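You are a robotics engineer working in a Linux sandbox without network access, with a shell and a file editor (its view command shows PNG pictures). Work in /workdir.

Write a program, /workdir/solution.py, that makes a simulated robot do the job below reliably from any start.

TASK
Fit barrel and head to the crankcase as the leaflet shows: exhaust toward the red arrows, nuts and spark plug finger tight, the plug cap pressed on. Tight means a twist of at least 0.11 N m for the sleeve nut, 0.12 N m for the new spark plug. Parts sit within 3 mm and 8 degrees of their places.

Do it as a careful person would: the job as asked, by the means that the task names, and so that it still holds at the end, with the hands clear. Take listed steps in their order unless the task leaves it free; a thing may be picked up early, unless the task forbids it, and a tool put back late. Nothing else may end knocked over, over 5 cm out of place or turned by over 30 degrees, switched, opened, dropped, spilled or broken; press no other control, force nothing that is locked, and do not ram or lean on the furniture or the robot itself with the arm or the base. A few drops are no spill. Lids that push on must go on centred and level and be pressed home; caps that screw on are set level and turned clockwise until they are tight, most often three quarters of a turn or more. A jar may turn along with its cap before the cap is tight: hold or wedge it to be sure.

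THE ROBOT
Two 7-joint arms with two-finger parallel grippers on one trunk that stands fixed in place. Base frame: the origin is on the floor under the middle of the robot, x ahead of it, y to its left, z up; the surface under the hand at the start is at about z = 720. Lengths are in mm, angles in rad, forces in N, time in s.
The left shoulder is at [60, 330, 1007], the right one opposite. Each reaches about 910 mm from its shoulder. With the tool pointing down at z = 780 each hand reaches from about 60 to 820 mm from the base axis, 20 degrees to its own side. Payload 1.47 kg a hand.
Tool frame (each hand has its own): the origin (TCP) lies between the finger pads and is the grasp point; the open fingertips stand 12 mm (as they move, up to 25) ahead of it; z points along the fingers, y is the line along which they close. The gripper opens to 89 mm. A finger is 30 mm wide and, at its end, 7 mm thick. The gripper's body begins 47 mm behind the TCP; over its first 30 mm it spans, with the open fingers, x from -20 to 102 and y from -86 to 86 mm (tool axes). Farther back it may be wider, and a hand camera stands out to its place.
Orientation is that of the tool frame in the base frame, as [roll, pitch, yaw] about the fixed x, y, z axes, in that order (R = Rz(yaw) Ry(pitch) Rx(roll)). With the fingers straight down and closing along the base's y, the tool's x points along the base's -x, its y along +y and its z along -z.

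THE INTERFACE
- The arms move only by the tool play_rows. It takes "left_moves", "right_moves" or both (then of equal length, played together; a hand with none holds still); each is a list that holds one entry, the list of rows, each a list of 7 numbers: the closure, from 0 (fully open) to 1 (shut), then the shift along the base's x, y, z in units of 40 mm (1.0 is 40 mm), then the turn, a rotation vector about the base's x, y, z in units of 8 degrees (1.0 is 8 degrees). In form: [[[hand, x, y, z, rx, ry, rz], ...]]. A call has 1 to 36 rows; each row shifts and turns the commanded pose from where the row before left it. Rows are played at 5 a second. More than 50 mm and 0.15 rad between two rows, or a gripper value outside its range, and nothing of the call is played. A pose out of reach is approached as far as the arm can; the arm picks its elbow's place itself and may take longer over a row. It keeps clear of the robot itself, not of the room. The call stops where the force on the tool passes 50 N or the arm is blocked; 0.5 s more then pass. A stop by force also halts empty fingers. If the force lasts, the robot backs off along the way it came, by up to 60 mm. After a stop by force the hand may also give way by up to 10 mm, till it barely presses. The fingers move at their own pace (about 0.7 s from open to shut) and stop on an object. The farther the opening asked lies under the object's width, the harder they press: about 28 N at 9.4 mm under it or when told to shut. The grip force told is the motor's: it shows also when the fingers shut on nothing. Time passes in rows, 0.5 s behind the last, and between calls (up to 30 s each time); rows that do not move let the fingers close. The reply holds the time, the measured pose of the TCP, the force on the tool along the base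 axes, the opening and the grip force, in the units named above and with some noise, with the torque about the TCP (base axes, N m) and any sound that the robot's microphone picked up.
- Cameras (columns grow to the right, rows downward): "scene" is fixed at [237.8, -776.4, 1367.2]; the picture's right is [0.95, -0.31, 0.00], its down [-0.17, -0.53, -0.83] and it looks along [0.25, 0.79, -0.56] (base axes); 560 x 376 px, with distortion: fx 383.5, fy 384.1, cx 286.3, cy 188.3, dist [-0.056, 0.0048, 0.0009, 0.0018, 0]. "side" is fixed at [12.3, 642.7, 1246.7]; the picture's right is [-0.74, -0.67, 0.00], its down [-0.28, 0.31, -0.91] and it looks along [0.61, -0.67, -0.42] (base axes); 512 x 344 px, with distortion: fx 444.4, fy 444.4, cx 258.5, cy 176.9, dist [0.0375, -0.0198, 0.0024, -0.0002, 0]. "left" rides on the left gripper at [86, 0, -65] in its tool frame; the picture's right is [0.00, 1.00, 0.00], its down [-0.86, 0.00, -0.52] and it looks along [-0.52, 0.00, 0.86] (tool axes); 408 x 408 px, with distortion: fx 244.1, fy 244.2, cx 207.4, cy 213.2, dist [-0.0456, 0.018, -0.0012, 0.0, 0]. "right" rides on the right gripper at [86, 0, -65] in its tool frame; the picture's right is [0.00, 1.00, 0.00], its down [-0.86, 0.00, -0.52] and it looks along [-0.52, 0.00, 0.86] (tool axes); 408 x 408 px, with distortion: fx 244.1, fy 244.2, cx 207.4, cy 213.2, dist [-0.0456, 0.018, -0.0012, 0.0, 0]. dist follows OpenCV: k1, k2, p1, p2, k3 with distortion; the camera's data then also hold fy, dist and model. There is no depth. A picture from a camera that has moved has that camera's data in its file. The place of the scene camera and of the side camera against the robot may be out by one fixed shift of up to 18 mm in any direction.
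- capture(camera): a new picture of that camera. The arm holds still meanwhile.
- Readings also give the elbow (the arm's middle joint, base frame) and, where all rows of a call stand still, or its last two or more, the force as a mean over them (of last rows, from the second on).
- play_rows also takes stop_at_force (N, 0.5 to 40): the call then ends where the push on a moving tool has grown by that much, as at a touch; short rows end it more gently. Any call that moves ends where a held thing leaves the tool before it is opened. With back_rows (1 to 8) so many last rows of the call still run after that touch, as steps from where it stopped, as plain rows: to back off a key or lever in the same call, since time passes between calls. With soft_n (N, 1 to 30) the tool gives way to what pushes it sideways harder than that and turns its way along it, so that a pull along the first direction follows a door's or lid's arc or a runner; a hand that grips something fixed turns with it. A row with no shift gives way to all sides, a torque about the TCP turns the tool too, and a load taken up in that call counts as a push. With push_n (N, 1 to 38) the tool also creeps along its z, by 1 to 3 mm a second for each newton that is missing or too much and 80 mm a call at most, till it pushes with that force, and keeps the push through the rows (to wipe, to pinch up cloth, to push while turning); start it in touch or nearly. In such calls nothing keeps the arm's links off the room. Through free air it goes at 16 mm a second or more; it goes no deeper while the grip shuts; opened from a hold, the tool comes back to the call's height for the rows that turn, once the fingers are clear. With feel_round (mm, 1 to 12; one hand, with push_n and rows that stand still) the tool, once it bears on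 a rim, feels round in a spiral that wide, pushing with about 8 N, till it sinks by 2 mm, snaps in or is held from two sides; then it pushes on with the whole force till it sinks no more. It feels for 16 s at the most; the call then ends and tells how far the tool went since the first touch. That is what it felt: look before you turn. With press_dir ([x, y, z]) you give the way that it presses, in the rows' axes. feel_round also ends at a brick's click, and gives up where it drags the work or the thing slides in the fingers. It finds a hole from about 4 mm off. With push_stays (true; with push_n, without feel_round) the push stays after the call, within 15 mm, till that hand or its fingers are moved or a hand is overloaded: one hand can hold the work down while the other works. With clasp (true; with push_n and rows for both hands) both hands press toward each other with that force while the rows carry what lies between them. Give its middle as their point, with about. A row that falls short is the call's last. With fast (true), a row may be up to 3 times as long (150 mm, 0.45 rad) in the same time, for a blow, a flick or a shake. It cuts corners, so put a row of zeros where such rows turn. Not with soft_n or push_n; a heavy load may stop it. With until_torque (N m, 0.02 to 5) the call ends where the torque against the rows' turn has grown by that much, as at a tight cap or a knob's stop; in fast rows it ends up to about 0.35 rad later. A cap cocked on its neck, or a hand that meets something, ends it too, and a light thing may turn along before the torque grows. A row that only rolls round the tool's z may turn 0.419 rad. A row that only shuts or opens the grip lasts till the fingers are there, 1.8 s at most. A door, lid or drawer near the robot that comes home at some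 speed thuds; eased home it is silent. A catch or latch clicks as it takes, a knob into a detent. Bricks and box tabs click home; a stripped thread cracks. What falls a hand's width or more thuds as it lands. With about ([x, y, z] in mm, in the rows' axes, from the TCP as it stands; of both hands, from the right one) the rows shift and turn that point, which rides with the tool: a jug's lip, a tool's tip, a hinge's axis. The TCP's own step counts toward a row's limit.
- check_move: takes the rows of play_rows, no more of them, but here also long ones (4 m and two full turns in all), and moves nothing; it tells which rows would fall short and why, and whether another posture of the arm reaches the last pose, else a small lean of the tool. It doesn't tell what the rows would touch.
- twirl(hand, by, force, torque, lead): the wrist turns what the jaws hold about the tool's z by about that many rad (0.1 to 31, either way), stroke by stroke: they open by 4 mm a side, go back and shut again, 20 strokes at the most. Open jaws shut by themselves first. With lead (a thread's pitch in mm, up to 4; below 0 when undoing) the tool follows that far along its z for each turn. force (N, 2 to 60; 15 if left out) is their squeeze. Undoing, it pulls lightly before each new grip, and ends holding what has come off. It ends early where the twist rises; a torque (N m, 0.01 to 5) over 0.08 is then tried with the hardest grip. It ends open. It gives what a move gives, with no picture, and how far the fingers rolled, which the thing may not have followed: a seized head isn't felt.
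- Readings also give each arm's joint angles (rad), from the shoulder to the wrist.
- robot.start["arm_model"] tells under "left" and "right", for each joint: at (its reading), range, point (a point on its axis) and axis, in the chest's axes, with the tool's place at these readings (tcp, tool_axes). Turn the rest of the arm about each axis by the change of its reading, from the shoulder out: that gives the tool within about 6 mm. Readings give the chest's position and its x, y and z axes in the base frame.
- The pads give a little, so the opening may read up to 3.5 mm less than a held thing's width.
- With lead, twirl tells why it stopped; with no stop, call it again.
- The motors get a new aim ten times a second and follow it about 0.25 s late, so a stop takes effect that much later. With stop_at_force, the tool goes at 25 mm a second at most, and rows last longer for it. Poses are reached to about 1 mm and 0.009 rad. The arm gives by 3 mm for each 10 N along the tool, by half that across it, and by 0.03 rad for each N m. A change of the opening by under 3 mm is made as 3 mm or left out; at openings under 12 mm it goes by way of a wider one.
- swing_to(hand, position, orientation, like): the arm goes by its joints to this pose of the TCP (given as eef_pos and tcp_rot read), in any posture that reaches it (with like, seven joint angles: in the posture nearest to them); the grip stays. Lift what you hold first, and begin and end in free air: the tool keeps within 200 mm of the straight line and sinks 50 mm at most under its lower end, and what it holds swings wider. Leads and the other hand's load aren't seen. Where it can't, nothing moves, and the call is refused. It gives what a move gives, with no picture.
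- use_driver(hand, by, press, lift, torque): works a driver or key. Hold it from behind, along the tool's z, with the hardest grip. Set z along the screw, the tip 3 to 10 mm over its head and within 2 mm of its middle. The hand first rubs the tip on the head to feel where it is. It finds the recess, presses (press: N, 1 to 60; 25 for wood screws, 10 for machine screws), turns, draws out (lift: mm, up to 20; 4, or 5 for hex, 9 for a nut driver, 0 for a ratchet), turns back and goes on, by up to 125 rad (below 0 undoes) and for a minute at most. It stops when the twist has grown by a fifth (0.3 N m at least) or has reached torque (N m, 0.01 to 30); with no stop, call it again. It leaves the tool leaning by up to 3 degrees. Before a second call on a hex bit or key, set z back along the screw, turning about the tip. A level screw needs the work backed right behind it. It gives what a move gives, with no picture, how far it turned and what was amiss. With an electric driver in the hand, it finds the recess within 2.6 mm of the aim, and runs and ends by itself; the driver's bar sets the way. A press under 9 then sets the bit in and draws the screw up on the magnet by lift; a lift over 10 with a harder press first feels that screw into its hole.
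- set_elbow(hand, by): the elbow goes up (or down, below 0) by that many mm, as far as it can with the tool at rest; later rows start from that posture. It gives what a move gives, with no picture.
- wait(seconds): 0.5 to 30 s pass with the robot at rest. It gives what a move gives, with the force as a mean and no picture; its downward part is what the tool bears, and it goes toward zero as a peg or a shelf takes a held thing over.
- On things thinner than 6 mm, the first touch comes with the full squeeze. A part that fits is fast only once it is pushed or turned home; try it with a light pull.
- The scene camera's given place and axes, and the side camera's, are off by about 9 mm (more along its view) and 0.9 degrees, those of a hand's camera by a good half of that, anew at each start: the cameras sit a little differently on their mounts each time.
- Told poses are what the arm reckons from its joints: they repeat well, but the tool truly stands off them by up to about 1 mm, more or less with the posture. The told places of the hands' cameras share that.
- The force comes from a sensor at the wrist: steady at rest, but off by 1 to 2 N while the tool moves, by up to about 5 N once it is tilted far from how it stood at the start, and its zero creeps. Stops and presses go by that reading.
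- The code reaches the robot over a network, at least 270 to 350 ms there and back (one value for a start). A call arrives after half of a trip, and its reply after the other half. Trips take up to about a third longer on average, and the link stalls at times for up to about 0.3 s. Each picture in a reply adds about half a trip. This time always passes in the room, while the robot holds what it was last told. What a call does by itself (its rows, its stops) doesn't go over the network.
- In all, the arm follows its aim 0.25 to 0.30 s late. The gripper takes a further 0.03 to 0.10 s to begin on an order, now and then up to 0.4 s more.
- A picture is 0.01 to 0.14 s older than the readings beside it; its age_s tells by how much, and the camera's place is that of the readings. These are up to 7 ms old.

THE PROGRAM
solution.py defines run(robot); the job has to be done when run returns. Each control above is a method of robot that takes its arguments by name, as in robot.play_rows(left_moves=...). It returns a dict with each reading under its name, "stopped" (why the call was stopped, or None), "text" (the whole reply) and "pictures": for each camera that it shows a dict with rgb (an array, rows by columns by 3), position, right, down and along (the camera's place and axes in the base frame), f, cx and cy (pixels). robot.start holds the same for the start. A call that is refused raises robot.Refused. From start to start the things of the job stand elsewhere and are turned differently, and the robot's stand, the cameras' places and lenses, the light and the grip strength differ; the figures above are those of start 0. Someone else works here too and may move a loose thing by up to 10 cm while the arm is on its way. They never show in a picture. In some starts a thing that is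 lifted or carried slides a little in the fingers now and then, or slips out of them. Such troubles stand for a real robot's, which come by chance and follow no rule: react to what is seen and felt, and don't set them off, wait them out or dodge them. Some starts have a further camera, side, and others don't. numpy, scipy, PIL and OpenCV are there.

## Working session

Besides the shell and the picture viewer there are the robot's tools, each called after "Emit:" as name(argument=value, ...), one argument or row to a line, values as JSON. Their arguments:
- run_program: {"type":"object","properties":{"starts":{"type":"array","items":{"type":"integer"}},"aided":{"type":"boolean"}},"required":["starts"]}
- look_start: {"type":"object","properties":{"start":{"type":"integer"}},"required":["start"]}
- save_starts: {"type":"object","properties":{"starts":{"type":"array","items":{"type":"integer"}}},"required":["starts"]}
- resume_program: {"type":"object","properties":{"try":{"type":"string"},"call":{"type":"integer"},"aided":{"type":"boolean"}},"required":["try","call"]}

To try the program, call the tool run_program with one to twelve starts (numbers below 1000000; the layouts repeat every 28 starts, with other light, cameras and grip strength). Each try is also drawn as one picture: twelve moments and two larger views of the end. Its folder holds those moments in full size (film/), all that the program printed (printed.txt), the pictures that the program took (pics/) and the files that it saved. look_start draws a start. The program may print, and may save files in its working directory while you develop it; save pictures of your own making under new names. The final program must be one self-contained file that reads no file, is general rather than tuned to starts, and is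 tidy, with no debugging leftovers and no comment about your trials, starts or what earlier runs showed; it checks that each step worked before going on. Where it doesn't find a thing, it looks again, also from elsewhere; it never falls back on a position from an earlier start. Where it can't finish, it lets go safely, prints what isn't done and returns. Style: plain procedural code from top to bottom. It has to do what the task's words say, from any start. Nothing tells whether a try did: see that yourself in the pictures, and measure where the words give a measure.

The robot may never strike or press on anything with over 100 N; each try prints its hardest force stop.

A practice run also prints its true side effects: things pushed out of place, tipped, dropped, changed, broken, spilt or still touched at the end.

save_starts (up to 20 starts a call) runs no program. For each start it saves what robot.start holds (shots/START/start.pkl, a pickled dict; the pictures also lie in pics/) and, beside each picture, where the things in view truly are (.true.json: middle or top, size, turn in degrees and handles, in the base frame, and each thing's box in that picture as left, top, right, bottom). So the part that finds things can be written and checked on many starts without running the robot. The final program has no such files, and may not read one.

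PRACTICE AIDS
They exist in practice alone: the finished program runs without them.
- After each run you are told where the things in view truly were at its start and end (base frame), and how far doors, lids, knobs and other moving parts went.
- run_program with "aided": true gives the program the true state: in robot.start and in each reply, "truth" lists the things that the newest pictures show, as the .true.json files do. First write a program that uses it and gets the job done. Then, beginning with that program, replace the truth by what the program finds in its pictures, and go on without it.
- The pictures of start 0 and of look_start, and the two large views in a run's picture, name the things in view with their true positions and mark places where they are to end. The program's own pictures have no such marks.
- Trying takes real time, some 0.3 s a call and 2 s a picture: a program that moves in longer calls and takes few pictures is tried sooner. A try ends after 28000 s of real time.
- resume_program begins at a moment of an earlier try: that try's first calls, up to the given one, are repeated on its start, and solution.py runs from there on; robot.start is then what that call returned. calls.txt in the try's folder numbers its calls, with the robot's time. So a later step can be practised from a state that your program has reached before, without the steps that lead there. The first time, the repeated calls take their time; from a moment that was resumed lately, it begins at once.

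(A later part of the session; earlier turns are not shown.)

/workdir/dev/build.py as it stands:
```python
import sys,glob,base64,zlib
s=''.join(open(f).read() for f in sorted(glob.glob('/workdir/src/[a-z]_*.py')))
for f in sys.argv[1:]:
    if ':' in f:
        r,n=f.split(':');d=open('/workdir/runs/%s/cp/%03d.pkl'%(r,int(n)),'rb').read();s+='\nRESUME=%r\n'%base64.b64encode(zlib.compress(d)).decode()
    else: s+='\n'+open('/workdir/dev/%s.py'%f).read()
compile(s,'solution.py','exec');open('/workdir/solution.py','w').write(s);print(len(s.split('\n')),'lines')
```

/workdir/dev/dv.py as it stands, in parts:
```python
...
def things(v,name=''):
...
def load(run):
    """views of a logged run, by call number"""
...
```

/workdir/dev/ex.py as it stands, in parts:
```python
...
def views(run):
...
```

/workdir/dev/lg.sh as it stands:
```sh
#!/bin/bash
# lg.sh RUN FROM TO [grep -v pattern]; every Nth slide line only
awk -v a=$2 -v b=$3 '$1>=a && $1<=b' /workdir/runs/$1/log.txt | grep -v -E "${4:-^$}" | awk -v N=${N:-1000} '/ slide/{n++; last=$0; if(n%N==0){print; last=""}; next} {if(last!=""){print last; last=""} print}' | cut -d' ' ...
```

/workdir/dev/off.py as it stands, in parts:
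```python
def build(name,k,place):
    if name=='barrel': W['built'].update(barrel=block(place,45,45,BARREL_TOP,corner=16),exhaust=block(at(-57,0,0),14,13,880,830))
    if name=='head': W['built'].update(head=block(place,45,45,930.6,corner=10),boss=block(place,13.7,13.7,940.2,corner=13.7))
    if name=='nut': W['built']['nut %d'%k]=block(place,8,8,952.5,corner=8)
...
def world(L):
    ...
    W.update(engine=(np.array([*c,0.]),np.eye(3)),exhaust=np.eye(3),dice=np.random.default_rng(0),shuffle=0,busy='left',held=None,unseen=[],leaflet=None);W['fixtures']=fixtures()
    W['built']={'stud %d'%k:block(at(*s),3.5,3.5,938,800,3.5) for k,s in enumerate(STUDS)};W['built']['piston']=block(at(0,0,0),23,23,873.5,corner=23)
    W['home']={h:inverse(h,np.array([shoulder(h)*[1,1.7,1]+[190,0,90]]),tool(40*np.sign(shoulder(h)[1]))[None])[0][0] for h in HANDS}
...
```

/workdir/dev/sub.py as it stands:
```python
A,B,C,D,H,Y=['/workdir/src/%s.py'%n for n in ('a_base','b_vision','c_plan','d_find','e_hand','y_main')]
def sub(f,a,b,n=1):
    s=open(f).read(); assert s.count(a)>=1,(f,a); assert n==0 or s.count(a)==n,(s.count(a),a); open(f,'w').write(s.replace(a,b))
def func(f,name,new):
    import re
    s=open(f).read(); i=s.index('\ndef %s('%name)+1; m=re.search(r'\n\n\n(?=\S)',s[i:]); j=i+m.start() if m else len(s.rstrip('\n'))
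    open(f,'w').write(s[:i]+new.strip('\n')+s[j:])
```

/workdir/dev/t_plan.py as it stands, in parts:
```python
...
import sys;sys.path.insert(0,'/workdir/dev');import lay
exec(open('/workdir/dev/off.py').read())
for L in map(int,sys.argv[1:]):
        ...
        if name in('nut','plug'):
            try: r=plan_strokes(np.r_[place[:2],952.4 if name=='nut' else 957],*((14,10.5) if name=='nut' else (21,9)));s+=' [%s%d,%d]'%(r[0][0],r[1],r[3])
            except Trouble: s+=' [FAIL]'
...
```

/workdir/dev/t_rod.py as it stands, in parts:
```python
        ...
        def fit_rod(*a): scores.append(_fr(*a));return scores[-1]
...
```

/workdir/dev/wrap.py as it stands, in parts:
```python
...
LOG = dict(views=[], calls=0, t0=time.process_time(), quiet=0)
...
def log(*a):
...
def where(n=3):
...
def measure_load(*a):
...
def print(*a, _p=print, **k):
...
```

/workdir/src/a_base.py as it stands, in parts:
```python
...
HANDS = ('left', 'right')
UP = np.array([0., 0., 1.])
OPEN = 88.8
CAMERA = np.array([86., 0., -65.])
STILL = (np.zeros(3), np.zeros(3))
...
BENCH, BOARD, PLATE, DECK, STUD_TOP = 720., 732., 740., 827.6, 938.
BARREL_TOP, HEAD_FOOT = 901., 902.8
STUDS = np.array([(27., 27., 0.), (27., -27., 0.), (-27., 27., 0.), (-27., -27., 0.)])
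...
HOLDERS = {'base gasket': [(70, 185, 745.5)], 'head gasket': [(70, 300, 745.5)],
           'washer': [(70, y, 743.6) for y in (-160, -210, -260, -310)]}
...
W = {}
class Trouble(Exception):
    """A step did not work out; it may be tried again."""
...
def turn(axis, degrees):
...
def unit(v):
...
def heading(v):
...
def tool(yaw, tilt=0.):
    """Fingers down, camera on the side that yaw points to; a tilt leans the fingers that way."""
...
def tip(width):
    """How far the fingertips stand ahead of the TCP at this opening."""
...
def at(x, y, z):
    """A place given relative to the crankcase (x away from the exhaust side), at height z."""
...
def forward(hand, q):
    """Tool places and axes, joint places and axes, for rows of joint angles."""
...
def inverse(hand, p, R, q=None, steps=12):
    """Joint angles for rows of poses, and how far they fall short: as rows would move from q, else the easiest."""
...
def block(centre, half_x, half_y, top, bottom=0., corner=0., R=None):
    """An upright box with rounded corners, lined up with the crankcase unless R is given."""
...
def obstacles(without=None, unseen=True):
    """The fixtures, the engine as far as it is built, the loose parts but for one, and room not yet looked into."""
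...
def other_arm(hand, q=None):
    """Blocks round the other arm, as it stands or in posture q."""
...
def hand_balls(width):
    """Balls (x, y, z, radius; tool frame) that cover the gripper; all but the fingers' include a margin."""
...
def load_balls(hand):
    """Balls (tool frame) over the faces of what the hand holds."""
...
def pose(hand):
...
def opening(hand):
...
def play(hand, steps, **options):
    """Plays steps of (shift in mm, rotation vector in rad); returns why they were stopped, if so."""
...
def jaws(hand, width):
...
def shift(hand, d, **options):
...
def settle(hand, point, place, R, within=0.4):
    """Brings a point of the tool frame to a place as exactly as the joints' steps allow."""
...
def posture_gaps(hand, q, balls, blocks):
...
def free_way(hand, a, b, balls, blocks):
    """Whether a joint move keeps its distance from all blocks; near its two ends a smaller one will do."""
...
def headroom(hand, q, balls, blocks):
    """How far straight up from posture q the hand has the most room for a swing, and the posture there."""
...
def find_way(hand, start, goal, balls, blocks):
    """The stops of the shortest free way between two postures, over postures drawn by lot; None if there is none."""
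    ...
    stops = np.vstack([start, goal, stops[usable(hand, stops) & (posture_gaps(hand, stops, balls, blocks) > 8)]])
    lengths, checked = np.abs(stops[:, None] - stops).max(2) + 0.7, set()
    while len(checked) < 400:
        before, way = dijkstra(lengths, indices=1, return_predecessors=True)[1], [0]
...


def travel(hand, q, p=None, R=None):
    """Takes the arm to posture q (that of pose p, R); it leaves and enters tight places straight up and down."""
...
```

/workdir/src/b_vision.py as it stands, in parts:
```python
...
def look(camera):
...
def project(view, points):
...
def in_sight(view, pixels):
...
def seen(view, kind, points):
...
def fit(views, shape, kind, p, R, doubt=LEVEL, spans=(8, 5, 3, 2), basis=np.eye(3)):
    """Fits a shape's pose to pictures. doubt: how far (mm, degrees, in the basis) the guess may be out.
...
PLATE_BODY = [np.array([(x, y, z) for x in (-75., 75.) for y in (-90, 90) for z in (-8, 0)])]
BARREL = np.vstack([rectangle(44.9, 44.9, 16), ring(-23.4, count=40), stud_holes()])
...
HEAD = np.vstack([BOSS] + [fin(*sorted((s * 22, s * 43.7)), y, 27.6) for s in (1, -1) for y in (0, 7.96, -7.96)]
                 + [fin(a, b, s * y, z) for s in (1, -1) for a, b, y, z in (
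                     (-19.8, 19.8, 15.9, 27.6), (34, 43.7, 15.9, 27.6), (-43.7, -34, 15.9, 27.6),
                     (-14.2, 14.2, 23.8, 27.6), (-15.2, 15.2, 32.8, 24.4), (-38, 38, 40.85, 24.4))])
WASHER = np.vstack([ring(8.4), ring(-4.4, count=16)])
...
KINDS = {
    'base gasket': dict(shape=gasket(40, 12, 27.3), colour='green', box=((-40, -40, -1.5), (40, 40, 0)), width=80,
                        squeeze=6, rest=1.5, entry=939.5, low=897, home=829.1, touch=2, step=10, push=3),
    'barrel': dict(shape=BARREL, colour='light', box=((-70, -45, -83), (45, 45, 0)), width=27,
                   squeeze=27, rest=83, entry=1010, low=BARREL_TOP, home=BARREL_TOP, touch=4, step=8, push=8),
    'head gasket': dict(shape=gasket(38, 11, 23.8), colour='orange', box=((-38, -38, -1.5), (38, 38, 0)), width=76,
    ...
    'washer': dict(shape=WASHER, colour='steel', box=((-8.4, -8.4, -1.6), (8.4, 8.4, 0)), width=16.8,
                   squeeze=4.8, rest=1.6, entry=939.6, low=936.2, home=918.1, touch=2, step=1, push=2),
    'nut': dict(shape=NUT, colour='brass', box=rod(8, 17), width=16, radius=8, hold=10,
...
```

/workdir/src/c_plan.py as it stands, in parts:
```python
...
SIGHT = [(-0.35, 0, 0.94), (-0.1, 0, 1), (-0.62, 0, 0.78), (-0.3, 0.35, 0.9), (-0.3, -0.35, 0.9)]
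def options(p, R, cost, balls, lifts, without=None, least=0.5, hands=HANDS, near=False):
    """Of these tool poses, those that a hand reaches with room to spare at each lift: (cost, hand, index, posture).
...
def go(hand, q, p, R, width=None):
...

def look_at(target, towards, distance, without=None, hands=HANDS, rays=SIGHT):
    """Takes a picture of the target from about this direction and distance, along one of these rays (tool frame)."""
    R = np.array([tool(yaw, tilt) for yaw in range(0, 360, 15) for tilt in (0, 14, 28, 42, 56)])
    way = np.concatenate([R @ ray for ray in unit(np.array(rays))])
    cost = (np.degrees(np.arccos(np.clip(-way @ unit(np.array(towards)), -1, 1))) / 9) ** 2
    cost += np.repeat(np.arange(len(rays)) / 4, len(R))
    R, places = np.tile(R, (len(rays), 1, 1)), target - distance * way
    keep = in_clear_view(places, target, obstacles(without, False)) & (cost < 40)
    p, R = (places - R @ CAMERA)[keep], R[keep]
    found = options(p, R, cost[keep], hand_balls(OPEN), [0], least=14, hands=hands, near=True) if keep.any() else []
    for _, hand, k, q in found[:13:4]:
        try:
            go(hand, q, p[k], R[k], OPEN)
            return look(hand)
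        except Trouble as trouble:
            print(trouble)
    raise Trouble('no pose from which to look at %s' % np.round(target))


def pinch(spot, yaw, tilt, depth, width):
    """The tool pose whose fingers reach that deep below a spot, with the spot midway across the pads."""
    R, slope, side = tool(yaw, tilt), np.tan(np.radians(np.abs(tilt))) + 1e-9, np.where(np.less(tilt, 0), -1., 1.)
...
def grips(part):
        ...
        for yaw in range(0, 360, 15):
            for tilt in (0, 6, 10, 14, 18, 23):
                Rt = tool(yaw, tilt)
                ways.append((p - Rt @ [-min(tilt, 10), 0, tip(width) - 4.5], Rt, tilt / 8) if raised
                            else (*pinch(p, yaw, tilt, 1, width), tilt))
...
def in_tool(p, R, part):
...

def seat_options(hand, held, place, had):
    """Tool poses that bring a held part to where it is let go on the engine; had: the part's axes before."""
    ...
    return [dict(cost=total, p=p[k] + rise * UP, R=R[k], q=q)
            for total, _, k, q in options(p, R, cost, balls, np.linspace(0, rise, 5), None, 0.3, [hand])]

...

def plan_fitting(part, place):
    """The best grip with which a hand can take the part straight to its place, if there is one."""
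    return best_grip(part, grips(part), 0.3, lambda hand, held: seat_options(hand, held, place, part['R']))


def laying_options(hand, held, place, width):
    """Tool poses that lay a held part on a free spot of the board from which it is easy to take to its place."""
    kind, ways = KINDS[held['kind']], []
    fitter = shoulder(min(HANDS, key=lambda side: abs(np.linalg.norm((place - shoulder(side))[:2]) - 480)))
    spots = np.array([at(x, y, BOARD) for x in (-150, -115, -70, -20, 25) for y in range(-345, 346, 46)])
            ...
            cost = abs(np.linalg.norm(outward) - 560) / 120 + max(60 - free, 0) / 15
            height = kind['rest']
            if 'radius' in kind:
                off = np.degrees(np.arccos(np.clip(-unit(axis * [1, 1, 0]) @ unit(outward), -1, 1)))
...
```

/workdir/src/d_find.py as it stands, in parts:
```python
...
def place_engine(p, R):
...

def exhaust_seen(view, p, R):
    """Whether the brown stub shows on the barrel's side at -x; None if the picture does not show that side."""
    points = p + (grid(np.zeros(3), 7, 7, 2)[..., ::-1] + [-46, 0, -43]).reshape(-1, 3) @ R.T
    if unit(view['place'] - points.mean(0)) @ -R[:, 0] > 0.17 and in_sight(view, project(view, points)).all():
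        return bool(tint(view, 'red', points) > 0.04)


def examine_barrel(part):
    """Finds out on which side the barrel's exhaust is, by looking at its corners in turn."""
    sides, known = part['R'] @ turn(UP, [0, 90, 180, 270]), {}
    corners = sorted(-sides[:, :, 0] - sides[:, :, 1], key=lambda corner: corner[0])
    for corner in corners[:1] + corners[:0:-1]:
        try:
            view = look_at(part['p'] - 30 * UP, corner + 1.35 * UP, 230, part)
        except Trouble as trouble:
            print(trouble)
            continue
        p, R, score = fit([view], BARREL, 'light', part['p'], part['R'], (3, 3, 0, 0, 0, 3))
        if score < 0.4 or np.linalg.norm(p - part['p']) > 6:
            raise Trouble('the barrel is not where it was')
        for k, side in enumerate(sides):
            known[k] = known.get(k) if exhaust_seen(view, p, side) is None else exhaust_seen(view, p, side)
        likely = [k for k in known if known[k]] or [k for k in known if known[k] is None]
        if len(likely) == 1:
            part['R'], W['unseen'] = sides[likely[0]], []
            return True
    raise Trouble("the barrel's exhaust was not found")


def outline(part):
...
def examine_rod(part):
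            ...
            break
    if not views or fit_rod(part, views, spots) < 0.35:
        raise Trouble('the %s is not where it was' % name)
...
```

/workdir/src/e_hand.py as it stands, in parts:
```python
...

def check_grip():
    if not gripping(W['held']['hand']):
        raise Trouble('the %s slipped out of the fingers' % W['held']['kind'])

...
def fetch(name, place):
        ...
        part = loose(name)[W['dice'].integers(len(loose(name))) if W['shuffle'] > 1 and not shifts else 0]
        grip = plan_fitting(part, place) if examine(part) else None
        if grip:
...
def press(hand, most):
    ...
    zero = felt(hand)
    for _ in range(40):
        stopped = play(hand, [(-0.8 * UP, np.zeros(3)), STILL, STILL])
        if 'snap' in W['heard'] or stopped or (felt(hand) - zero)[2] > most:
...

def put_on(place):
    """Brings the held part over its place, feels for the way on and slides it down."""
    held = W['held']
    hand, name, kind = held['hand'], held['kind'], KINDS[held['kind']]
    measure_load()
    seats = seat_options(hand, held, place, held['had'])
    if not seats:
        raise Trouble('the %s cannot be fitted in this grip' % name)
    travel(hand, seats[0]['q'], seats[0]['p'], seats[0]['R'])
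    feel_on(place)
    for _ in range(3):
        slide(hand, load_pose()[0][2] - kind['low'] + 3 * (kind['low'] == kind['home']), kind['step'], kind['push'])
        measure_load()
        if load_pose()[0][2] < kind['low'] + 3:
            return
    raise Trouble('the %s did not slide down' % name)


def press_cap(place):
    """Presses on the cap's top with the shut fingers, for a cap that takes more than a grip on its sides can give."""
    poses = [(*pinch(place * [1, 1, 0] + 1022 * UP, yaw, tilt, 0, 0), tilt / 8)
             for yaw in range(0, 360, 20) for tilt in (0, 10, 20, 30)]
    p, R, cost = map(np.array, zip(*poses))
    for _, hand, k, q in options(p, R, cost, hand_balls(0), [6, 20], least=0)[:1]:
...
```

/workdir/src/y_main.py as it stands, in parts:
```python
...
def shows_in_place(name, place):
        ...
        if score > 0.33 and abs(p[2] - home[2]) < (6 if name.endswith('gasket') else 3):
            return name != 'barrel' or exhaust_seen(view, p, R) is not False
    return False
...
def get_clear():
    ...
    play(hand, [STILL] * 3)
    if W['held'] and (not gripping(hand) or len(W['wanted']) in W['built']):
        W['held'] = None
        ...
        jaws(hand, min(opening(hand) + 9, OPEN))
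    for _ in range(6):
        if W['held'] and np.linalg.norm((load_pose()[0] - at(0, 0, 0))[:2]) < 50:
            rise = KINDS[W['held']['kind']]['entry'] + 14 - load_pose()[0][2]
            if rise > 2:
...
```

```bash
cd /workdir; cat > /tmp/s.py <<'E'
exec(open('/workdir/dev/sub.py').read())
# washer
sub(B,"squeeze=4.8, rest=1.6, entry=939.6, low=936.2,","squeeze=16.8, rest=1.6, entry=939.6, low=937.2,")
sub(C,"""            for tilt in (0, 6, 10, 14, 18, 23):
                Rt = tool(yaw, tilt)
                ways.append((p - Rt @ [-min(tilt, 10), 0, tip(width) - 4.5], Rt, tilt / 8) if raised""",
"""            for tilt in range(0, 31, 5):
                Rt = tool(yaw, tilt)
                ways.append((p - Rt @ [-min(tilt, 10), 0, tip(width) - 4.5], Rt, tilt / 8) if raised""")
sub(C,"def seat_options(hand, held, place, had):","def seat_options(hand, held, place, had, least):")
sub(C,"np.linspace(0, rise, 5), None, 0.3, [hand])]","np.linspace(0, rise, 5), None, least, [hand])]")
func(C,'plan_fitting','''
def plan_fitting(part, place):
    """The best grip with which a hand can take the part straight to its place, if there is one."""
    for least in (0.3, -1, -2.5)[:3 if part['kind'] in HOLDERS else 1]:
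        grip = best_grip(part, grips(part), least, lambda hand, held: seat_options(hand, held, place, part['R'], least))
        if grip:
            return grip
    return None
''')
sub(C,"            height = kind['rest']\n","            height = kind['rest'] + 4 * (held['kind'] in HOLDERS)\n")
func(C,'look_at','''
def look_at(target, towards, distance, without=None, hands=HANDS, rays=SIGHT):
    """Takes a picture of the target from about this direction and distance, along one of these rays (tool frame)."""
    R = np.array([tool(yaw, tilt) for yaw in range(0, 360, 15) for tilt in (0, 14, 28, 42, 56)])
    way = np.concatenate([R @ ray for ray in unit(np.array(rays))])
    cost = (np.degrees(np.arccos(np.clip(-way @ unit(np.array(towards)), -1, 1))) / 9) ** 2
    cost += np.repeat(np.arange(len(rays)) / 4, len(R))
    R = np.tile(R, (len(rays), 1, 1))
    for far in (1, 1.4, 1.9):
        places = target - far * distance * way
        keep = np.flatnonzero(in_clear_view(places, target, obstacles(without, False)) & (cost < 40))
        p = places - R @ CAMERA
        found = options(p[keep], R[keep], cost[keep], hand_balls(OPEN), [0], None, 14, hands, True) if len(keep) else []
        for _, hand, k, q in found[:9:4]:
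            try:
                go(hand, q, p[keep[k]], R[keep[k]], OPEN)
                return look(hand)
            except Trouble as trouble:
                print(trouble)
    raise Trouble('no pose from which to look at %s' % np.round(target))
''')
sub(D,"fit_rod(part, views, spots) < 0.35","fit_rod(part, views, spots) < 0.45")
func(D,'exhaust_seen','''
def exhaust_seen(view, p, R):
    """Whether the brown stub shows at the barrel's -x side; None if the picture does not show that spot."""
    points = p + grid(np.array([-61., 0, -32]), 5, 6, 2).reshape(-1, 3) @ R.T
    body = np.array([block(p, 45, 45, p[2], R=R)])
    if in_clear_view(view['place'][None], points.mean(0), body, 0)[0] and in_sight(view, project(view, points)).all():
        red, steel = (np.median(seen(view, kind, points) / (seen(view, 'grey', points) + 3)) for kind in ('red', 'steel'))
        return bool(0.04 < min(red + 0.02, red + steel / 2) and red < 0.6)
    return None
''')
func(D,'examine_barrel','''
def examine_barrel(part):
    """Finds out on which side the barrel's exhaust is: from above, then from its likeliest sides, till two looks agree."""
    sides, votes, looked = part['R'] @ turn(UP, [0, 90, 180, 270]), np.zeros(4), np.zeros(4)
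    for k in range(6):
        side = np.argmax(votes - looked)
        looked[side] += 1.5 * (k > 0)
        try:
            view = look_at(part['p'], UP - 0.4 * (k > 0) * sides[side][:, 0], 220, part)
        except Trouble as trouble:
            print(trouble)
            continue
        p, R, score = fit([view], BARREL, 'light', part['p'], part['R'], (3, 3, 0, 0, 0, 3))
        if score < 0.4 or np.linalg.norm(p - part['p']) > 6:
            raise Trouble('the barrel is not where it was')
        votes += [{True: 1, None: 0, False: -1}[exhaust_seen(view, p, axes)] for axes in sides]
        second, best = np.argsort(votes)[-2:]
        if votes[best] >= 2 + max(votes[second], 0):
            part['R'], W['unseen'] = sides[best], []
            return True
    raise Trouble("the barrel's exhaust was not found")
''')
sub(Y,"            return name != 'barrel' or exhaust_seen(view, p, R) is not False","            if name != 'barrel' or exhaust_seen(view, p, R):\n                return True")
sub(H,"""    if not gripping(W['held']['hand']):
        raise""","""    if not holding():
        raise""")
sub(H,"def check_grip():","""def holding():
    hand = W['held']['hand']
    return opening(hand) > W['asked'][hand] + 1.5


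def check_grip():""")
sub(Y,"if W['held'] and (not gripping(hand) or len","if W['held'] and (not holding() or len")
func(H,'feel_on','''
def engine_offset(view):
    """The shift and turn by which this picture shows the engine off its assumed place, if its head or plate shows."""
    if 'base gasket' in W['wanted']:
        p, R, score = fit([view], PLATE_BODY, 'green', at(0, 0, PLATE), W['engine'][1], (2, 2, 0, 0, 0, 1), (5, 3, 2))
        return (p - at(0, 0, PLATE)) * 0.7 * (score > 0.4), R @ W['engine'][1].T if score > 0.4 else np.eye(3)
    if 'head' not in W['wanted']:
        p, _, score = fit([view], HEAD, 'light', at(0, 0, HEAD_FOOT), W['exhaust'], (1, 1, 0, 0, 0, 0), (3, 2, 2))
        return (p - at(0, 0, HEAD_FOOT)) * min(score / 0.5, 1), np.eye(3)
    return np.zeros(3), np.eye(3)


def feel_on(place):
    """Tries the held part lightly at its place; where it meets a rim there, the hand feels round for the way on."""
    held = W['held']
    hand, kind = held['hand'], KINDS[held['kind']]
    for attempt, spin in enumerate((0, 0.6, -0.6, 1.2, -1.2)):
        off, turned = engine_offset(look(hand) if attempt and held['kind'] == 'washer' else measure_load(attempt > 0))
        aim = place * [1, 1, 0] + off + (kind['entry'] + 2.5) * UP + 0.4 * attempt * W['dice'].normal(0, [1, 1, 0])
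        settle(hand, held['p'], aim, turn(UP, spin) @ turned @ upright(hand))
        if slide(hand, 6, 0.8, kind['touch']) > 1:
            play(hand, [STILL] * 2, push_n=kind['touch'] + 1, feel_round=4 + attempt, press_dir=[0, 0, -1])
            check_grip()
        if load_pose()[0][2] < aim[2] - 4.8:
            return
        shift(hand, (aim[2] + 8 - load_pose()[0][2]) * UP, step=5)
    raise Trouble('the %s did not go on' % held['kind'])
''')
sub(H,"""    for _ in range(40):
        stopped = play(hand, [(-0.8 * UP""","""    for _ in range(40):
        stopped = play(hand, [(-1.2 * UP""")
sub(H,"""    for _ in range(6):
        if (felt(hand) - zero)[2] > 4:
            shift(hand, (felt(hand) - zero)[2] / 5 * UP, step=3)""","""    for _ in range(6):
        if (felt(hand) - zero)[2] > 4:
            shift(hand, (felt(hand) - zero)[2] / 3.5 * UP, step=3)""")
func(H,'put_on','''
def put_on(place):
    """Brings the held part over its place, feels for the way on and slides it down."""
    held = W['held']
    hand, name, kind = held['hand'], held['kind'], KINDS[held['kind']]
    measure_load()
    for least in (0.3, -1, -2.5, -5):
        seats = seat_options(hand, held, place, held['had'], least)
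        if seats:
            break
    else:
        raise Trouble('the %s cannot be fitted in this grip' % name)
    travel(hand, seats[0]['q'], seats[0]['p'], seats[0]['R'])
    feel_on(place)
    if name == 'washer':
        return
    for _ in range(3):
        slide(hand, load_pose()[0][2] - kind['low'] + 3 * (kind['low'] == kind['home']), kind['step'], kind['push'])
        measure_load()
        if load_pose()[0][2] < kind['low'] + 3:
            return
    raise Trouble('the %s did not slide down' % name)
''')
E
python /tmp/s.py; cat > /tmp/e3.py <<'E'
exec(open('/workdir/dev/dv.py').read())
import collections
pos,neg,none=[],[],0
for d in sorted(glob.glob('/workdir/runs/02[46]_*')):
    if not os.path.exists(d+'/views.pkl'): continue
    V=load(os.path.basename(d))
    for v in V.values():
        for t in things(v,'barrel'):
            if not v['hand'] or t['tilt']>3 or (v['held'] and v['held']['kind']=='barrel'): continue
            R=turn(UP,t.get('turn',t.get('yaw'))+90) if False else None
            c=np.array(t['centre']);key=[k for k in t if k in('turn','yaw','turn_deg')]
            R=turn(UP,t[key[0]]+90);p=c+R@[12.3,0,0];p[2]+=41.7
            if np.linalg.norm(v['place']-p)>330 or not in_sight(v,project(v,p[None]))[0] or (p[2]>880 and 'head' not in v['wanted']): continue
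            for k in range(4):
                e=exhaust_seen(v,p,R@turn(UP,90*k))
                if e is None: none+=1
                else: (neg if k else pos).append((e,os.path.basename(d),v['call'],v['where'][:20]))
print(len(pos),len(neg),none);print([x[1:] for x in pos if not x[0]]);print([x[1:] for x in neg if x[0]])
E
python /tmp/e3.py
```

```text
92 271 261
[('026_start40', 220, 'measure_load<measure'), ('026_start42', 260, 'measure_load<measure'), ('026_start42', 299, 'measure_load<measure')]
[('026_start29', 170, 'measure_load<measure'), ('026_start30', 189, 'measure_load<measure'), ('026_start31', 154, 'measure_load<measure'), ('026_start31', 154, 'measure_load<measure'), ('026_start32', 851, 'measure_load<measure'), ('026_start32', 851, 'measure_load<measure'), ('026_start38', 170, 'measure_load<measure'), ('026_start39', 152, 'measure_load<measure'), ('026_start39', 152, 'measure_load<measure'), ('026_start43', 285, 'measure_load<measure'), ('026_start43', 285, 'measure_load<measure'), ('026_start49', 147, 'measure_load<measure')]
```

```bash
cd /workdir; nproc; for i in "0 1 2 3" "4 5 6 7" "8 9 10 11" "12 13 14 15" "16 17 18 19" "20 21 22 23" "24 25 26 27"; do OMP_NUM_THREADS=1 python dev/t_plan.py $i > /tmp/plan_${i%% *}.txt 2>&1 & done; wait; cat /tmp/plan_*.txt | sort -n | cut -c1-220
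```

```text
2
                             ~~~~~~~^^^^^^^^^^^^^^^^^^^^^^^^^^^^^^^^^^^^^^^^^^^^^
                             ~~~~~~~^^^^^^^^^^^^^^^^^^^^^^^^^^^^^^^^^^^^^^^^^^^^^
                             ~~~~~~~^^^^^^^^^^^^^^^^^^^^^^^^^^^^^^^^^^^^^^^^^^^^^
                             ~~~~~~~^^^^^^^^^^^^^^^^^^^^^^^^^^^^^^^^^^^^^^^^^^^^^
                             ~~~~~~~^^^^^^^^^^^^^^^^^^^^^^^^^^^^^^^^^^^^^^^^^^^^^
                             ~~~~~~~^^^^^^^^^^^^^^^^^^^^^^^^^^^^^^^^^^^^^^^^^^^^^
                             ~~~~~~~^^^^^^^^^^^^^^^^^^^^^^^^^^^^^^^^^^^^^^^^^^^^^
                    ~~~~~~~~~^^^^^^^^^
                    ~~~~~~~~~^^^^^^^^^
                    ~~~~~~~~~^^^^^^^^^
                    ~~~~~~~~~^^^^^^^^^
                    ~~~~~~~~~^^^^^^^^^
                    ~~~~~~~~~^^^^^^^^^
                    ~~~~~~~~~^^^^^^^^^
                ~~~~~~~~~~~~^^^^^^^^^^^^^^^^^^^^
                ~~~~~~~~~~~~^^^^^^^^^^^^^^^^^^^^
                ~~~~~~~~~~~~^^^^^^^^^^^^^^^^^^^^
                ~~~~~~~~~~~~^^^^^^^^^^^^^^^^^^^^
                ~~~~~~~~~~~~^^^^^^^^^^^^^^^^^^^^
                ~~~~~~~~~~~~^^^^^^^^^^^^^^^^^^^^
                ~~~~~~~~~~~~^^^^^^^^^^^^^^^^^^^^
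           ~~~~~~~~^^^^^^^^^^^^^^^^^^^^^^^^^^^^^^^^^^^^^^^^^^^^^^^^^^^^^^^^^^^^^^^^^^^^^^^^^^^^^^^^^^^^^^^^^
           ~~~~~~~~^^^^^^^^^^^^^^^^^^^^^^^^^^^^^^^^^^^^^^^^^^^^^^^^^^^^^^^^^^^^^^^^^^^^^^^^^^^^^^^^^^^^^^^^^
           ~~~~~~~~^^^^^^^^^^^^^^^^^^^^^^^^^^^^^^^^^^^^^^^^^^^^^^^^^^^^^^^^^^^^^^^^^^^^^^^^^^^^^^^^^^^^^^^^^
           ~~~~~~~~^^^^^^^^^^^^^^^^^^^^^^^^^^^^^^^^^^^^^^^^^^^^^^^^^^^^^^^^^^^^^^^^^^^^^^^^^^^^^^^^^^^^^^^^^
           ~~~~~~~~^^^^^^^^^^^^^^^^^^^^^^^^^^^^^^^^^^^^^^^^^^^^^^^^^^^^^^^^^^^^^^^^^^^^^^^^^^^^^^^^^^^^^^^^^
           ~~~~~~~~^^^^^^^^^^^^^^^^^^^^^^^^^^^^^^^^^^^^^^^^^^^^^^^^^^^^^^^^^^^^^^^^^^^^^^^^^^^^^^^^^^^^^^^^^
           ~~~~~~~~^^^^^^^^^^^^^^^^^^^^^^^^^^^^^^^^^^^^^^^^^^^^^^^^^^^^^^^^^^^^^^^^^^^^^^^^^^^^^^^^^^^^^^^^^
    blocks, found = obstacles(without), []
    blocks, found = obstacles(without), []
    blocks, found = obstacles(without), []
    blocks, found = obstacles(without), []
    blocks, found = obstacles(without), []
    blocks, found = obstacles(without), []
    blocks, found = obstacles(without), []
    for grip in grip_options(part, groups, room):
    for grip in grip_options(part, groups, room):
    for grip in grip_options(part, groups, room):
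    for grip in grip_options(part, groups, room):
    for grip in grip_options(part, groups, room):
    for grip in grip_options(part, groups, room):
    for grip in grip_options(part, groups, room):
    for total, hand, k, q in options(p, R, cost, balls, [0, 8, rise], part, room)]
    for total, hand, k, q in options(p, R, cost, balls, [0, 8, rise], part, room)]
    for total, hand, k, q in options(p, R, cost, balls, [0, 8, rise], part, room)]
    for total, hand, k, q in options(p, R, cost, balls, [0, 8, rise], part, room)]
    for total, hand, k, q in options(p, R, cost, balls, [0, 8, rise], part, room)]
    for total, hand, k, q in options(p, R, cost, balls, [0, 8, rise], part, room)]
    for total, hand, k, q in options(p, R, cost, balls, [0, 8, rise], part, room)]
    g=plan_fitting(part,place);tag=''
    g=plan_fitting(part,place);tag=''
    g=plan_fitting(part,place);tag=''
    g=plan_fitting(part,place);tag=''
    g=plan_fitting(part,place);tag=''
    g=plan_fitting(part,place);tag=''
    g=plan_fitting(part,place);tag=''
    grip = best_grip(part, grips(part), least, lambda hand, held: seat_options(hand, held, place, part['R'], least))
    grip = best_grip(part, grips(part), least, lambda hand, held: seat_options(hand, held, place, part['R'], least))
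    grip = best_grip(part, grips(part), least, lambda hand, held: seat_options(hand, held, place, part['R'], least))
    grip = best_grip(part, grips(part), least, lambda hand, held: seat_options(hand, held, place, part['R'], least))
    grip = best_grip(part, grips(part), least, lambda hand, held: seat_options(hand, held, place, part['R'], least))
    grip = best_grip(part, grips(part), least, lambda hand, held: seat_options(hand, held, place, part['R'], least))
    grip = best_grip(part, grips(part), least, lambda hand, held: seat_options(hand, held, place, part['R'], least))
    return np.array([*W['fixtures'].values(), *sum(W['built'].values(), []), *loose, *W['unseen'] * unseen])
    return np.array([*W['fixtures'].values(), *sum(W['built'].values(), []), *loose, *W['unseen'] * unseen])
    return np.array([*W['fixtures'].values(), *sum(W['built'].values(), []), *loose, *W['unseen'] * unseen])
    return np.array([*W['fixtures'].values(), *sum(W['built'].values(), []), *loose, *W['unseen'] * unseen])
    return np.array([*W['fixtures'].values(), *sum(W['built'].values(), []), *loose, *W['unseen'] * unseen])
    return np.array([*W['fixtures'].values(), *sum(W['built'].values(), []), *loose, *W['unseen'] * unseen])
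    return np.array([*W['fixtures'].values(), *sum(W['built'].values(), []), *loose, *W['unseen'] * unseen])
  File "/workdir/dev/t_plan.py", line 12, in <module>
  File "/workdir/dev/t_plan.py", line 12, in <module>
  File "/workdir/dev/t_plan.py", line 12, in <module>
  File "/workdir/dev/t_plan.py", line 12, in <module>
  File "/workdir/dev/t_plan.py", line 12, in <module>
  File "/workdir/dev/t_plan.py", line 12, in <module>
  File "/workdir/dev/t_plan.py", line 12, in <module>
  File "/workdir/src/a_base.py", line 197, in obstacles
  File "/workdir/src/a_base.py", line 197, in obstacles
  File "/workdir/src/a_base.py", line 197, in obstacles
  File "/workdir/src/a_base.py", line 197, in obstacles
  File "/workdir/src/a_base.py", line 197, in obstacles
  File "/workdir/src/a_base.py", line 197, in obstacles
  File "/workdir/src/a_base.py", line 197, in obstacles
  File "/workdir/src/c_plan.py", line 13, in options
  File "/workdir/src/c_plan.py", line 13, in options
  File "/workdir/src/c_plan.py", line 13, in options
  File "/workdir/src/c_plan.py", line 13, in options
  File "/workdir/src/c_plan.py", line 13, in options
  File "/workdir/src/c_plan.py", line 13, in options
  File "/workdir/src/c_plan.py", line 13, in options
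  File "/workdir/src/c_plan.py", line 181, in grip_options
  File "/workdir/src/c_plan.py", line 181, in grip_options
  File "/workdir/src/c_plan.py", line 181, in grip_options
  File "/workdir/src/c_plan.py", line 181, in grip_options
  File "/workdir/src/c_plan.py", line 181, in grip_options
  File "/workdir/src/c_plan.py", line 181, in grip_options
  File "/workdir/src/c_plan.py", line 181, in grip_options
  File "/workdir/src/c_plan.py", line 208, in best_grip
  File "/workdir/src/c_plan.py", line 208, in best_grip
  File "/workdir/src/c_plan.py", line 208, in best_grip
  File "/workdir/src/c_plan.py", line 208, in best_grip
  File "/workdir/src/c_plan.py", line 208, in best_grip
  File "/workdir/src/c_plan.py", line 208, in best_grip
  File "/workdir/src/c_plan.py", line 208, in best_grip
  File "/workdir/src/c_plan.py", line 225, in plan_fitting
  File "/workdir/src/c_plan.py", line 225, in plan_fitting
  File "/workdir/src/c_plan.py", line 225, in plan_fitting
  File "/workdir/src/c_plan.py", line 225, in plan_fitting
  File "/workdir/src/c_plan.py", line 225, in plan_fitting
  File "/workdir/src/c_plan.py", line 225, in plan_fitting
  File "/workdir/src/c_plan.py", line 225, in plan_fitting
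Traceback (most recent call last):
Traceback (most recent call last):
Traceback (most recent call last):
Traceback (most recent call last):
Traceback (most recent call last):
Traceback (most recent call last):
Traceback (most recent call last):
ValueError: setting an array element with a sequence. The requested array has an inhomogeneous shape after 1 dimensions. The detected shape was (88,) + inhomogeneous part.
ValueError: setting an array element with a sequence. The requested array has an inhomogeneous shape after 1 dimensions. The detected shape was (89,) + inhomogeneous part.
ValueError: setting an array element with a sequence. The requested array has an inhomogeneous shape after 1 dimensions. The detected shape was (89,) + inhomogeneous part.
ValueError: setting an array element with a sequence. The requested array has an inhomogeneous shape after 1 dimensions. The detected shape was (89,) + inhomogeneous part.
ValueError: setting an array element with a sequence. The requested array has an inhomogeneous shape after 1 dimensions. The detected shape was (89,) + inhomogeneous part.
ValueError: setting an array element with a sequence. The requested array has an inhomogeneous shape after 1 dimensions. The detected shape was (89,) + inhomogeneous part.
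ValueError: setting an array element with a sequence. The requested array has an inhomogeneous shape after 1 dimensions. The detected shape was (89,) + inhomogeneous part.
```

```bash
cd /workdir; python - <<'E'
exec(open('/workdir/dev/sub.py').read())
f='/workdir/dev/off.py'
s=open(f).read();i=s.index('NAMES=')
s="def build(name,k,place):\n    W['built'][name+str(k)]=room_taken(name,place,0)\n"+s[i:]
s=s.replace("W['built']={'stud %d'%k:block(at(*s),3.5,3.5,938,800,3.5) for k,s in enumerate(STUDS)};W['built']['piston']=block(at(0,0,0),23,23,873.5,corner=23)","W['built']={};place_engine(np.array([*c,0.]),np.eye(3))")
open(f,'w').write(s)
f='/workdir/dev/t_plan.py'
sub(f,"            try: r=plan_strokes","            try: r=plan_strokes")
E
cat > dev/x1.py <<'E'
def true(name):
    hand=W['busy'];v=look(hand);T=LOG['truth'];T=T['things'] if isinstance(T,dict) else T
    return [(np.array(t['centre']),t['tilt']) for t in T if name in t['name']]
_settle=settle;OFF=[np.zeros(3)]
def settle(hand,point,place,R,within=0.4):
    return _settle(hand,point,place+(OFF[0] if 'feel_on' in where() else 0),R,within)
_do=do_job
def do_job():
    place=at(*STUDS[3])
    fetch('washer',place);held=W['held'];hand=held['hand'];measure_load()
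    o=laying_options(hand,held,place,16.8)[0];lay_down(place);log('RES laid',*sum(true('washer'),()))
    part=W['loose'][0];R0=pose(hand)[1];spot=part['p'].copy();ok=False
    for force,tilt in ((1.5,0),(4,0),(9,0),(4,10),(15,0)):
        v=look(hand);q,_,sc=fit([v],WASHER,'steel',spot,np.eye(3),(6,6,0,0,0,0),(12,8,5,3,2));spot=q
        g,Rg=pinch(q,heading(R0[:,0]),tilt,1,16.8);settle(hand,np.zeros(3),g+8*UP,Rg);jaws(hand,22);slide(hand,5,2,3);slide(hand,16,0.8,force);z=pose(hand)[0]-g;f=felt(hand)
        jaws(hand,0);w=opening(hand);f2=felt(hand);shift(hand,15*UP,step=4)
        log('RES flat',force,tilt,float(sc),z,f,w,f2,opening(hand),*sum(true('washer'),()))
        if opening(hand)>12:
            W['held']=dict(in_tool(g+z,Rg,dict(part,p=q)),hand=hand,had=part['R']);W['loose'].pop(0);shift(hand,20*UP);break
        jaws(hand,28);shift(hand,20*UP)
    OFF[0]=np.array([1.5,-1.5,0])
    if not W['held']:
        W['wanted'].pop(0);W['wanted'].pop(0)
    _do()
E
python dev/build.py wrap x1 026_start39:324; (OMP_NUM_THREADS=1 python dev/t_plan.py 3 4 7 15 11 12 2 10 14 > /tmp/plan_a.txt 2>&1 &) ; (OMP_NUM_THREADS=1 python dev/t_plan.py 17 20 23 24 1 9 16 21 25  > /tmp/plan_b.txt 2>&1 &) ; sleep 5; cat /tmp/plan_[ab].txt | tail -5
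```

```text
1884 lines
```

Emit:
resume_program(
  try="026_start39",
  call=324,
  aided=true,
)

```text
start 39: the program ran to its end; ended at 565 s after 29 calls; force stops 0; side effects: none; picture: runs/028_start39/film.png
truly, at the start (base frame, mm): base gasket middle [713.0, 160.0, 745.0], turned -90.0 degrees; cylinder barrel middle [565.0, 153.0, 773.0], turned -108.0 degrees; head gasket middle [713.0, 275.0, 745.0], turned -90.0 degrees; finned head middle [550.0, 327.0, 751.0], turned 121.0 degrees; washer middle [713.0, -185.0, 743.0], turned -90.0 degrees; washer middle [713.0, -235.0, 743.0], turned -90.0 degrees; washer middle [713.0, -285.0, 743.0], turned -90.0 degrees; washer middle [713.0, -335.0, 743.0], turned -90.0 degrees; sleeve nut middle [506.0, -211.0, 739.0], turned -131.0 degrees; sleeve nut middle [716.0, -373.0, 739.0], turned 179.0 degrees; sleeve nut middle [572.0, -147.0, 739.0], turned 3.0 degrees; sleeve nut middle [611.0, -181.0, 739.0], turned -35.0 degrees; new spark plug middle [539.0, -37.0, 744.0], turned -131.0 degrees; plug cap middle [614.0, -351.0, 742.0], turned -140.0 degrees
truly, at the end (base frame, mm): base gasket middle [642.0, -25.0, 829.0], turned -90.0 degrees; cylinder barrel middle [630.0, -25.0, 860.0], turned -90.0 degrees; finned head middle [644.0, -25.0, 922.0], turned 90.0 degrees; washer middle [493.0, 45.0, 733.0], turned -1.0 degrees; sleeve nut middle [506.0, -211.0, 739.0], turned -116.0 degrees; sleeve nut middle [714.0, -374.0, 739.0], turned -3.0 degrees; sleeve nut middle [572.0, -147.0, 739.0], turned -2.0 degrees; sleeve nut middle [611.0, -181.0, 739.0], turned -35.0 degrees; new spark plug middle [539.0, -37.0, 743.0], turned -130.0 degrees; plug cap middle [612.0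, -353.0, 742.0], turned -153.0 degrees
340: Stopped no free way for the right arm
```

```bash
cd /workdir; W=150 dev/lg.sh 028_start39 0 400; cat /tmp/plan_[ab].txt | cut -c1-200
```

```text
325 r [635.9 -34.1 999.9] [-0.5 -0.5 0.4] 0.00 w27.9/0 jaws<take 
326 r [692.2 -184.4 1009.6] [-0.5 -0.4 0.4] 0.01 w27.6/0 travel<take 
327 r [713.2 -285.5 796.1] [-0.6 -0.6 0.4] 0.00 w27.6/0 travel<take 
328 r [712.6 -286.4 788.3] [-0.4 -0.8 0.3] 0.01 w27.6/0 travel<take 
329 look r take 
329 fit steel 1 [712.5 -285.8 743.6] by [-0.3 -0.2 0] [0 0 0] 1.00 take
330 r [711.9 -285.4 782] [-0.4 -0.4 0.5] 0.01 w27.6/0 settle<settle 
331 r [712.9 -285.9 782.6] [-0.5 -0.3 0.5] 0.00 w27.6/0 settle<settle 
332 r [712.9 -285.7 782.5] [-0.5 -0.3 0.5] 0.01 w27.6/0 settle<settle 
333 r [712.1 -285.7 782.5] [-0.5 -0.3 0.4] 0.01 w27.6/0 settle<settle 
334 r [712.2 -285.9 782.6] [-0.5 -0.4 0.6] 0.01 w27.6/0 settle<settle 
336 r [712.6 -285.9 763.7] [-0.4 -0.4 0.7] 0.01 w27.6/0 slide<take 
337 r [712.6 -285.9 763.9] [-0.5 -0.4 0.8] 0.01 w16.7/28 jaws<take 
338 r [712.7 -285.8 788.3] [-0.5 -0.4 0.3] 0.01 w16.7/28 take 
339 look r measure_load<measure_load 
339 load washer [712.4 -285 768.8] tilt 0 by [-0.3 0.7 0.8] [-0.3 -0.2 0] 0.87 0.93 TRUE [0.6 0 -0.8] 0
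340 r [712.2 -286 797] [-0.4 -0.5 0.4] 0.01 w16.7/28 travel<lay_down 
340 TROUBLE no free way for the right arm travel<lay_down
341 r [712.3 -286.1 796.9] [-0.4 -0.5 0.5] 0.01 w16.7/28 get_clear<finish 
342 r [470.6 -52.2 1036] [-0.3 0 1] 0.00 w16.7/28 travel<lay_down 
343 r [493.7 43.5 785.3] [-0.7 -0.5 0.4] 0.01 w16.7/28 travel<lay_down 
348 r [493.7 44 757.2] [-1.7 -0.8 6.2] 0.00 w16.7/28 slide<lay_down 
349 r [493.5 43.8 757.2] [-0.5 -0.4 1] 0.01 w25.7/0 jaws<let_go 
350 r [493.3 42.9 784.1] [-0.5 -0.4 0.6] 0.00 w25.7/0 let_go<lay_down 
351 r [467.5 49.1 891.4] [-0.9 -0.5 0.9] 0.02 w25.7/0 travel<park 
352 r [501.4 -343.5 1029.5] [-0.6 -0.3 0.7] 0.01 w25.7/0 travel<park 
353 r [251.4 -560.7 1096.6] [-0.5 -0.5 0.7] 0.01 w25.7/0 travel<park 
3 24s base g FAIL[ 70. 185.]; nut Sr62/19 FAIL[164.  -4.] [l24,60]
4 29s washer:?
7 7s base g FAIL[ 70. 185.]
15 15s washer:?; washer:?
11 13s 
12 17s cap Sr19/13 Sr17/10
2 19s 
10 11s nut Sl60/9 Sr60/9 [l0,240]; nut Sr62/13 Sr51/15 [r0,240]
14 16s 
```

```bash
cd /workdir; cat > /tmp/e4.py <<'E'
exec(open('/workdir/dev/dv.py').read())
S=pickle.load(open('/workdir/runs/026_start39/cp/324.pkl','rb'));W.update(S);V=load('028_start39');v=V[339]
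st=pickle.load(open('/workdir/shots/11/start.pkl','rb'));W['now']=dict(st)
W['held']=v['held'];W['loose']=v['loose'];p,R=v['tool']
q=inverse('right',p[None],R[None])[0][0];W['now']['right_joint angles']=q;W['now']['left_joint angles']=W['home']['left'];W['now']['right_gripper_width']=16.7
print(q,heading(R[:,0]))
o=laying_options('right',W['held'],at(*STUDS[3]),16.8)
blocks=np.vstack([obstacles(),other_arm('right')]);balls=np.vstack([hand_balls(16.7),load_balls('right')])
for x in o[:8]:
    lift,a=headroom('right',q,balls,blocks);drop,b=headroom('right',x['q'],balls,blocks);t=time.time()
    r=[find_way('right',a,b,balls,blocks) for _ in range(3)]
    print(x['p'],'%.0f'%heading(x['R'][:,0]),x['q'],lift,drop,posture_gaps('right',np.array([a,b]),balls,blocks),[None if k is None else len(k) for k in r],'%.1f'%(time.time()-t))
E
python /tmp/e4.py;  cat /tmp/plan_b.txt | cut -c1-200
```

```text
[ 0.22  0.84 -0.22  1.34  0.2   0.98  1.01] -59.816793811657945
[492.71  43.3  785.9 ] 30 [ 0.92  0.58 -0.23  1.8   0.18  0.78  0.07] 8.0 0.0 [28.24 28.74] [None, None, 1] 4.2
[492.68  43.33 785.9 ] 60 [ 0.91  0.58 -0.23  1.8   0.18  0.78 -0.45] 8.0 0.0 [28.24 28.74] [2, 2, 1] 2.4
[492.63  43.35 785.9 ] 90 [ 0.91  0.58 -0.22  1.8   0.17  0.78 -0.97] 8.0 0.0 [28.24 28.74] [2, 1, 1] 3.1
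[492.58  43.33 785.9 ] 120 [ 0.91  0.58 -0.22  1.8   0.17  0.78 -1.49] 8.0 0.0 [28.24 28.74] [2, 1, 2] 2.2
[492.54  43.3  785.9 ] 150 [ 0.9   0.58 -0.21  1.8   0.17  0.77 -2.01] 8.0 0.0 [28.24 28.74] [2, 2, 2] 3.4
[492.63  43.15 785.9 ] -90 [ 0.93  0.58 -0.25  1.8   0.19  0.78  2.16] 8.0 0.0 [28.24 28.74] [1, None, 1] 2.7
[492.53  43.25 785.9 ] 180 [ 0.9   0.58 -0.21  1.8   0.16  0.77 -2.54] 8.0 0.0 [28.24 28.74] [1, 1, 1] 1.3
[492.58  43.16 785.9 ] -120 [ 1.03  0.6  -0.36  1.8   0.28  0.79  2.62] 8.0 0.0 [28.24 28.74] [1, 2, 2] 3.1
17 14s 
20 12s base g FAIL[ 70. 185.]
23 28s nut Sr65/15 Sr58/14 [l0,240]; plug Sl15/8 Sl21/10 [l0,240]
24 18s nut Sl65/11 Sl65/14 [l0,240]
1 27s nut Sl57/5 l55/12 [l0,240]
9 12s nut Sr63/19 FAIL[147.   1.] [l0,240]
16 17s 
21 20s 
25 16s 
```

```bash
cd /workdir; cat > /tmp/s.py <<'E'
exec(open('/workdir/dev/sub.py').read())
sub(A,"""    lengths, checked = np.abs(stops[:, None] - stops).max(2) + 0.7, set()
""","""    low = np.maximum(1060 - forward(hand, stops)[0][:, 2], 0) / LOWK
    lengths, checked = np.abs(stops[:, None] - stops).max(2) * (1 + low[:, None] + low) + 0.7, set()
""")
E
python /tmp/s.py; cat > dev/t_way.py <<'E'
exec(open('/workdir/dev/dv.py').read())
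import sys
cases=[]
for run,cp in (('026_start39',324),('026_start43',None),('026_start51',None)):
    f=sorted(glob.glob('/workdir/runs/%s/cp/*.pkl'%run),key=lambda f:int(os.path.basename(f)[:-4]))[-1]
    S=pickle.load(open(f,'rb'));cases.append(S)
for LOWK in map(float,sys.argv[1:]):
    res=[];t=time.time()
    for S in cases:
        W.update(S);W['held']=None;W['shuffle']=0;W['dice']=np.random.default_rng(1);W['now']={h+'_joint angles':W['home'][h] for h in HANDS}
        r=np.random.default_rng(0);P=np.array([at(r.uniform(-150,130),r.uniform(-340,340),0)+UP*r.choice([785,785,990]) for _ in range(200)]);R=np.array([tool(r.uniform(0,360),r.choice([0,15,30,45])) for _ in P])
        for hand in HANDS:
            o=options(P,R,np.zeros(200),hand_balls(28),[0],None,0.5,[hand]);r.shuffle(o)
            blocks=np.vstack([obstacles(),other_arm(hand)]);balls=hand_balls(28)
            for a,b in list(zip(o,o[1:]))[:10]:
                if free_way(hand,a[3],b[3],balls,blocks): continue
                w=find_way(hand,headroom(hand,a[3],balls,blocks)[1],headroom(hand,b[3],balls,blocks)[1],balls,blocks);res.append(-1 if w is None else len(w))
    print(LOWK,len(res),np.bincount(np.array(res)+1),'%.0fs'%(time.time()-t))
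E
(OMP_NUM_THREADS=1 python dev/t_way.py 1e9 200 &  OMP_NUM_THREADS=1 python dev/t_way.py 100 40; wait)
```

```text
100.0 33 [ 0  0 12 18  3] 3s
40.0 33 [ 0  0  5 19  7  2] 3s
1000000000.0 33 [ 6  0 23  4] 16s
200.0 33 [ 0  0 17 15  1] 4s
```

```bash
cd /workdir; sed -i 's#/ LOWK#/ 150#' src/a_base.py; python dev/build.py wrap x1 026_start39:324
```

```text
1885 lines
```

Emit:
resume_program(
  try="026_start39",
  call=324,
  aided=true,
)

```text
start 39: the program ran to its end; ended at 839 s after 222 calls; force stops 0; side effects: none; picture: runs/029_start39/film.png
truly, at the start (base frame, mm): base gasket middle [713.0, 160.0, 745.0], turned -90.0 degrees; cylinder barrel middle [565.0, 153.0, 773.0], turned -108.0 degrees; head gasket middle [713.0, 275.0, 745.0], turned -90.0 degrees; finned head middle [550.0, 327.0, 751.0], turned 121.0 degrees; washer middle [713.0, -185.0, 743.0], turned -90.0 degrees; washer middle [713.0, -235.0, 743.0], turned -90.0 degrees; washer middle [713.0, -285.0, 743.0], turned -90.0 degrees; washer middle [713.0, -335.0, 743.0], turned -90.0 degrees; sleeve nut middle [506.0, -211.0, 739.0], turned -131.0 degrees; sleeve nut middle [716.0, -373.0, 739.0], turned 179.0 degrees; sleeve nut middle [572.0, -147.0, 739.0], turned 3.0 degrees; sleeve nut middle [611.0, -181.0, 739.0], turned -35.0 degrees; new spark plug middle [539.0, -37.0, 744.0], turned -131.0 degrees; plug cap middle [614.0, -351.0, 742.0], turned -140.0 degrees
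truly, at the end (base frame, mm): base gasket middle [643.0, -25.0, 829.0], turned -90.0 degrees; cylinder barrel middle [630.0, -25.0, 860.0], turned -90.0 degrees; finned head middle [644.0, -25.0, 922.0], turned 90.0 degrees; washer middle [583.0, -97.0, 743.0], turned -76.0 degrees; sleeve nut middle [506.0, -211.0, 739.0], turned -116.0 degrees; sleeve nut middle [714.0, -374.0, 739.0], turned -3.0 degrees; sleeve nut middle [572.0, -147.0, 739.0], turned -2.0 degrees; sleeve nut middle [611.0, -181.0, 739.0], turned -35.0 degrees; new spark plug middle [538.0, -37.0, 743.0], turned -130.0 degrees; plug cap middle [612.0, -352.0, 742.0], turned -153.0 degrees
545: Stopped the washer could not be fitted
```

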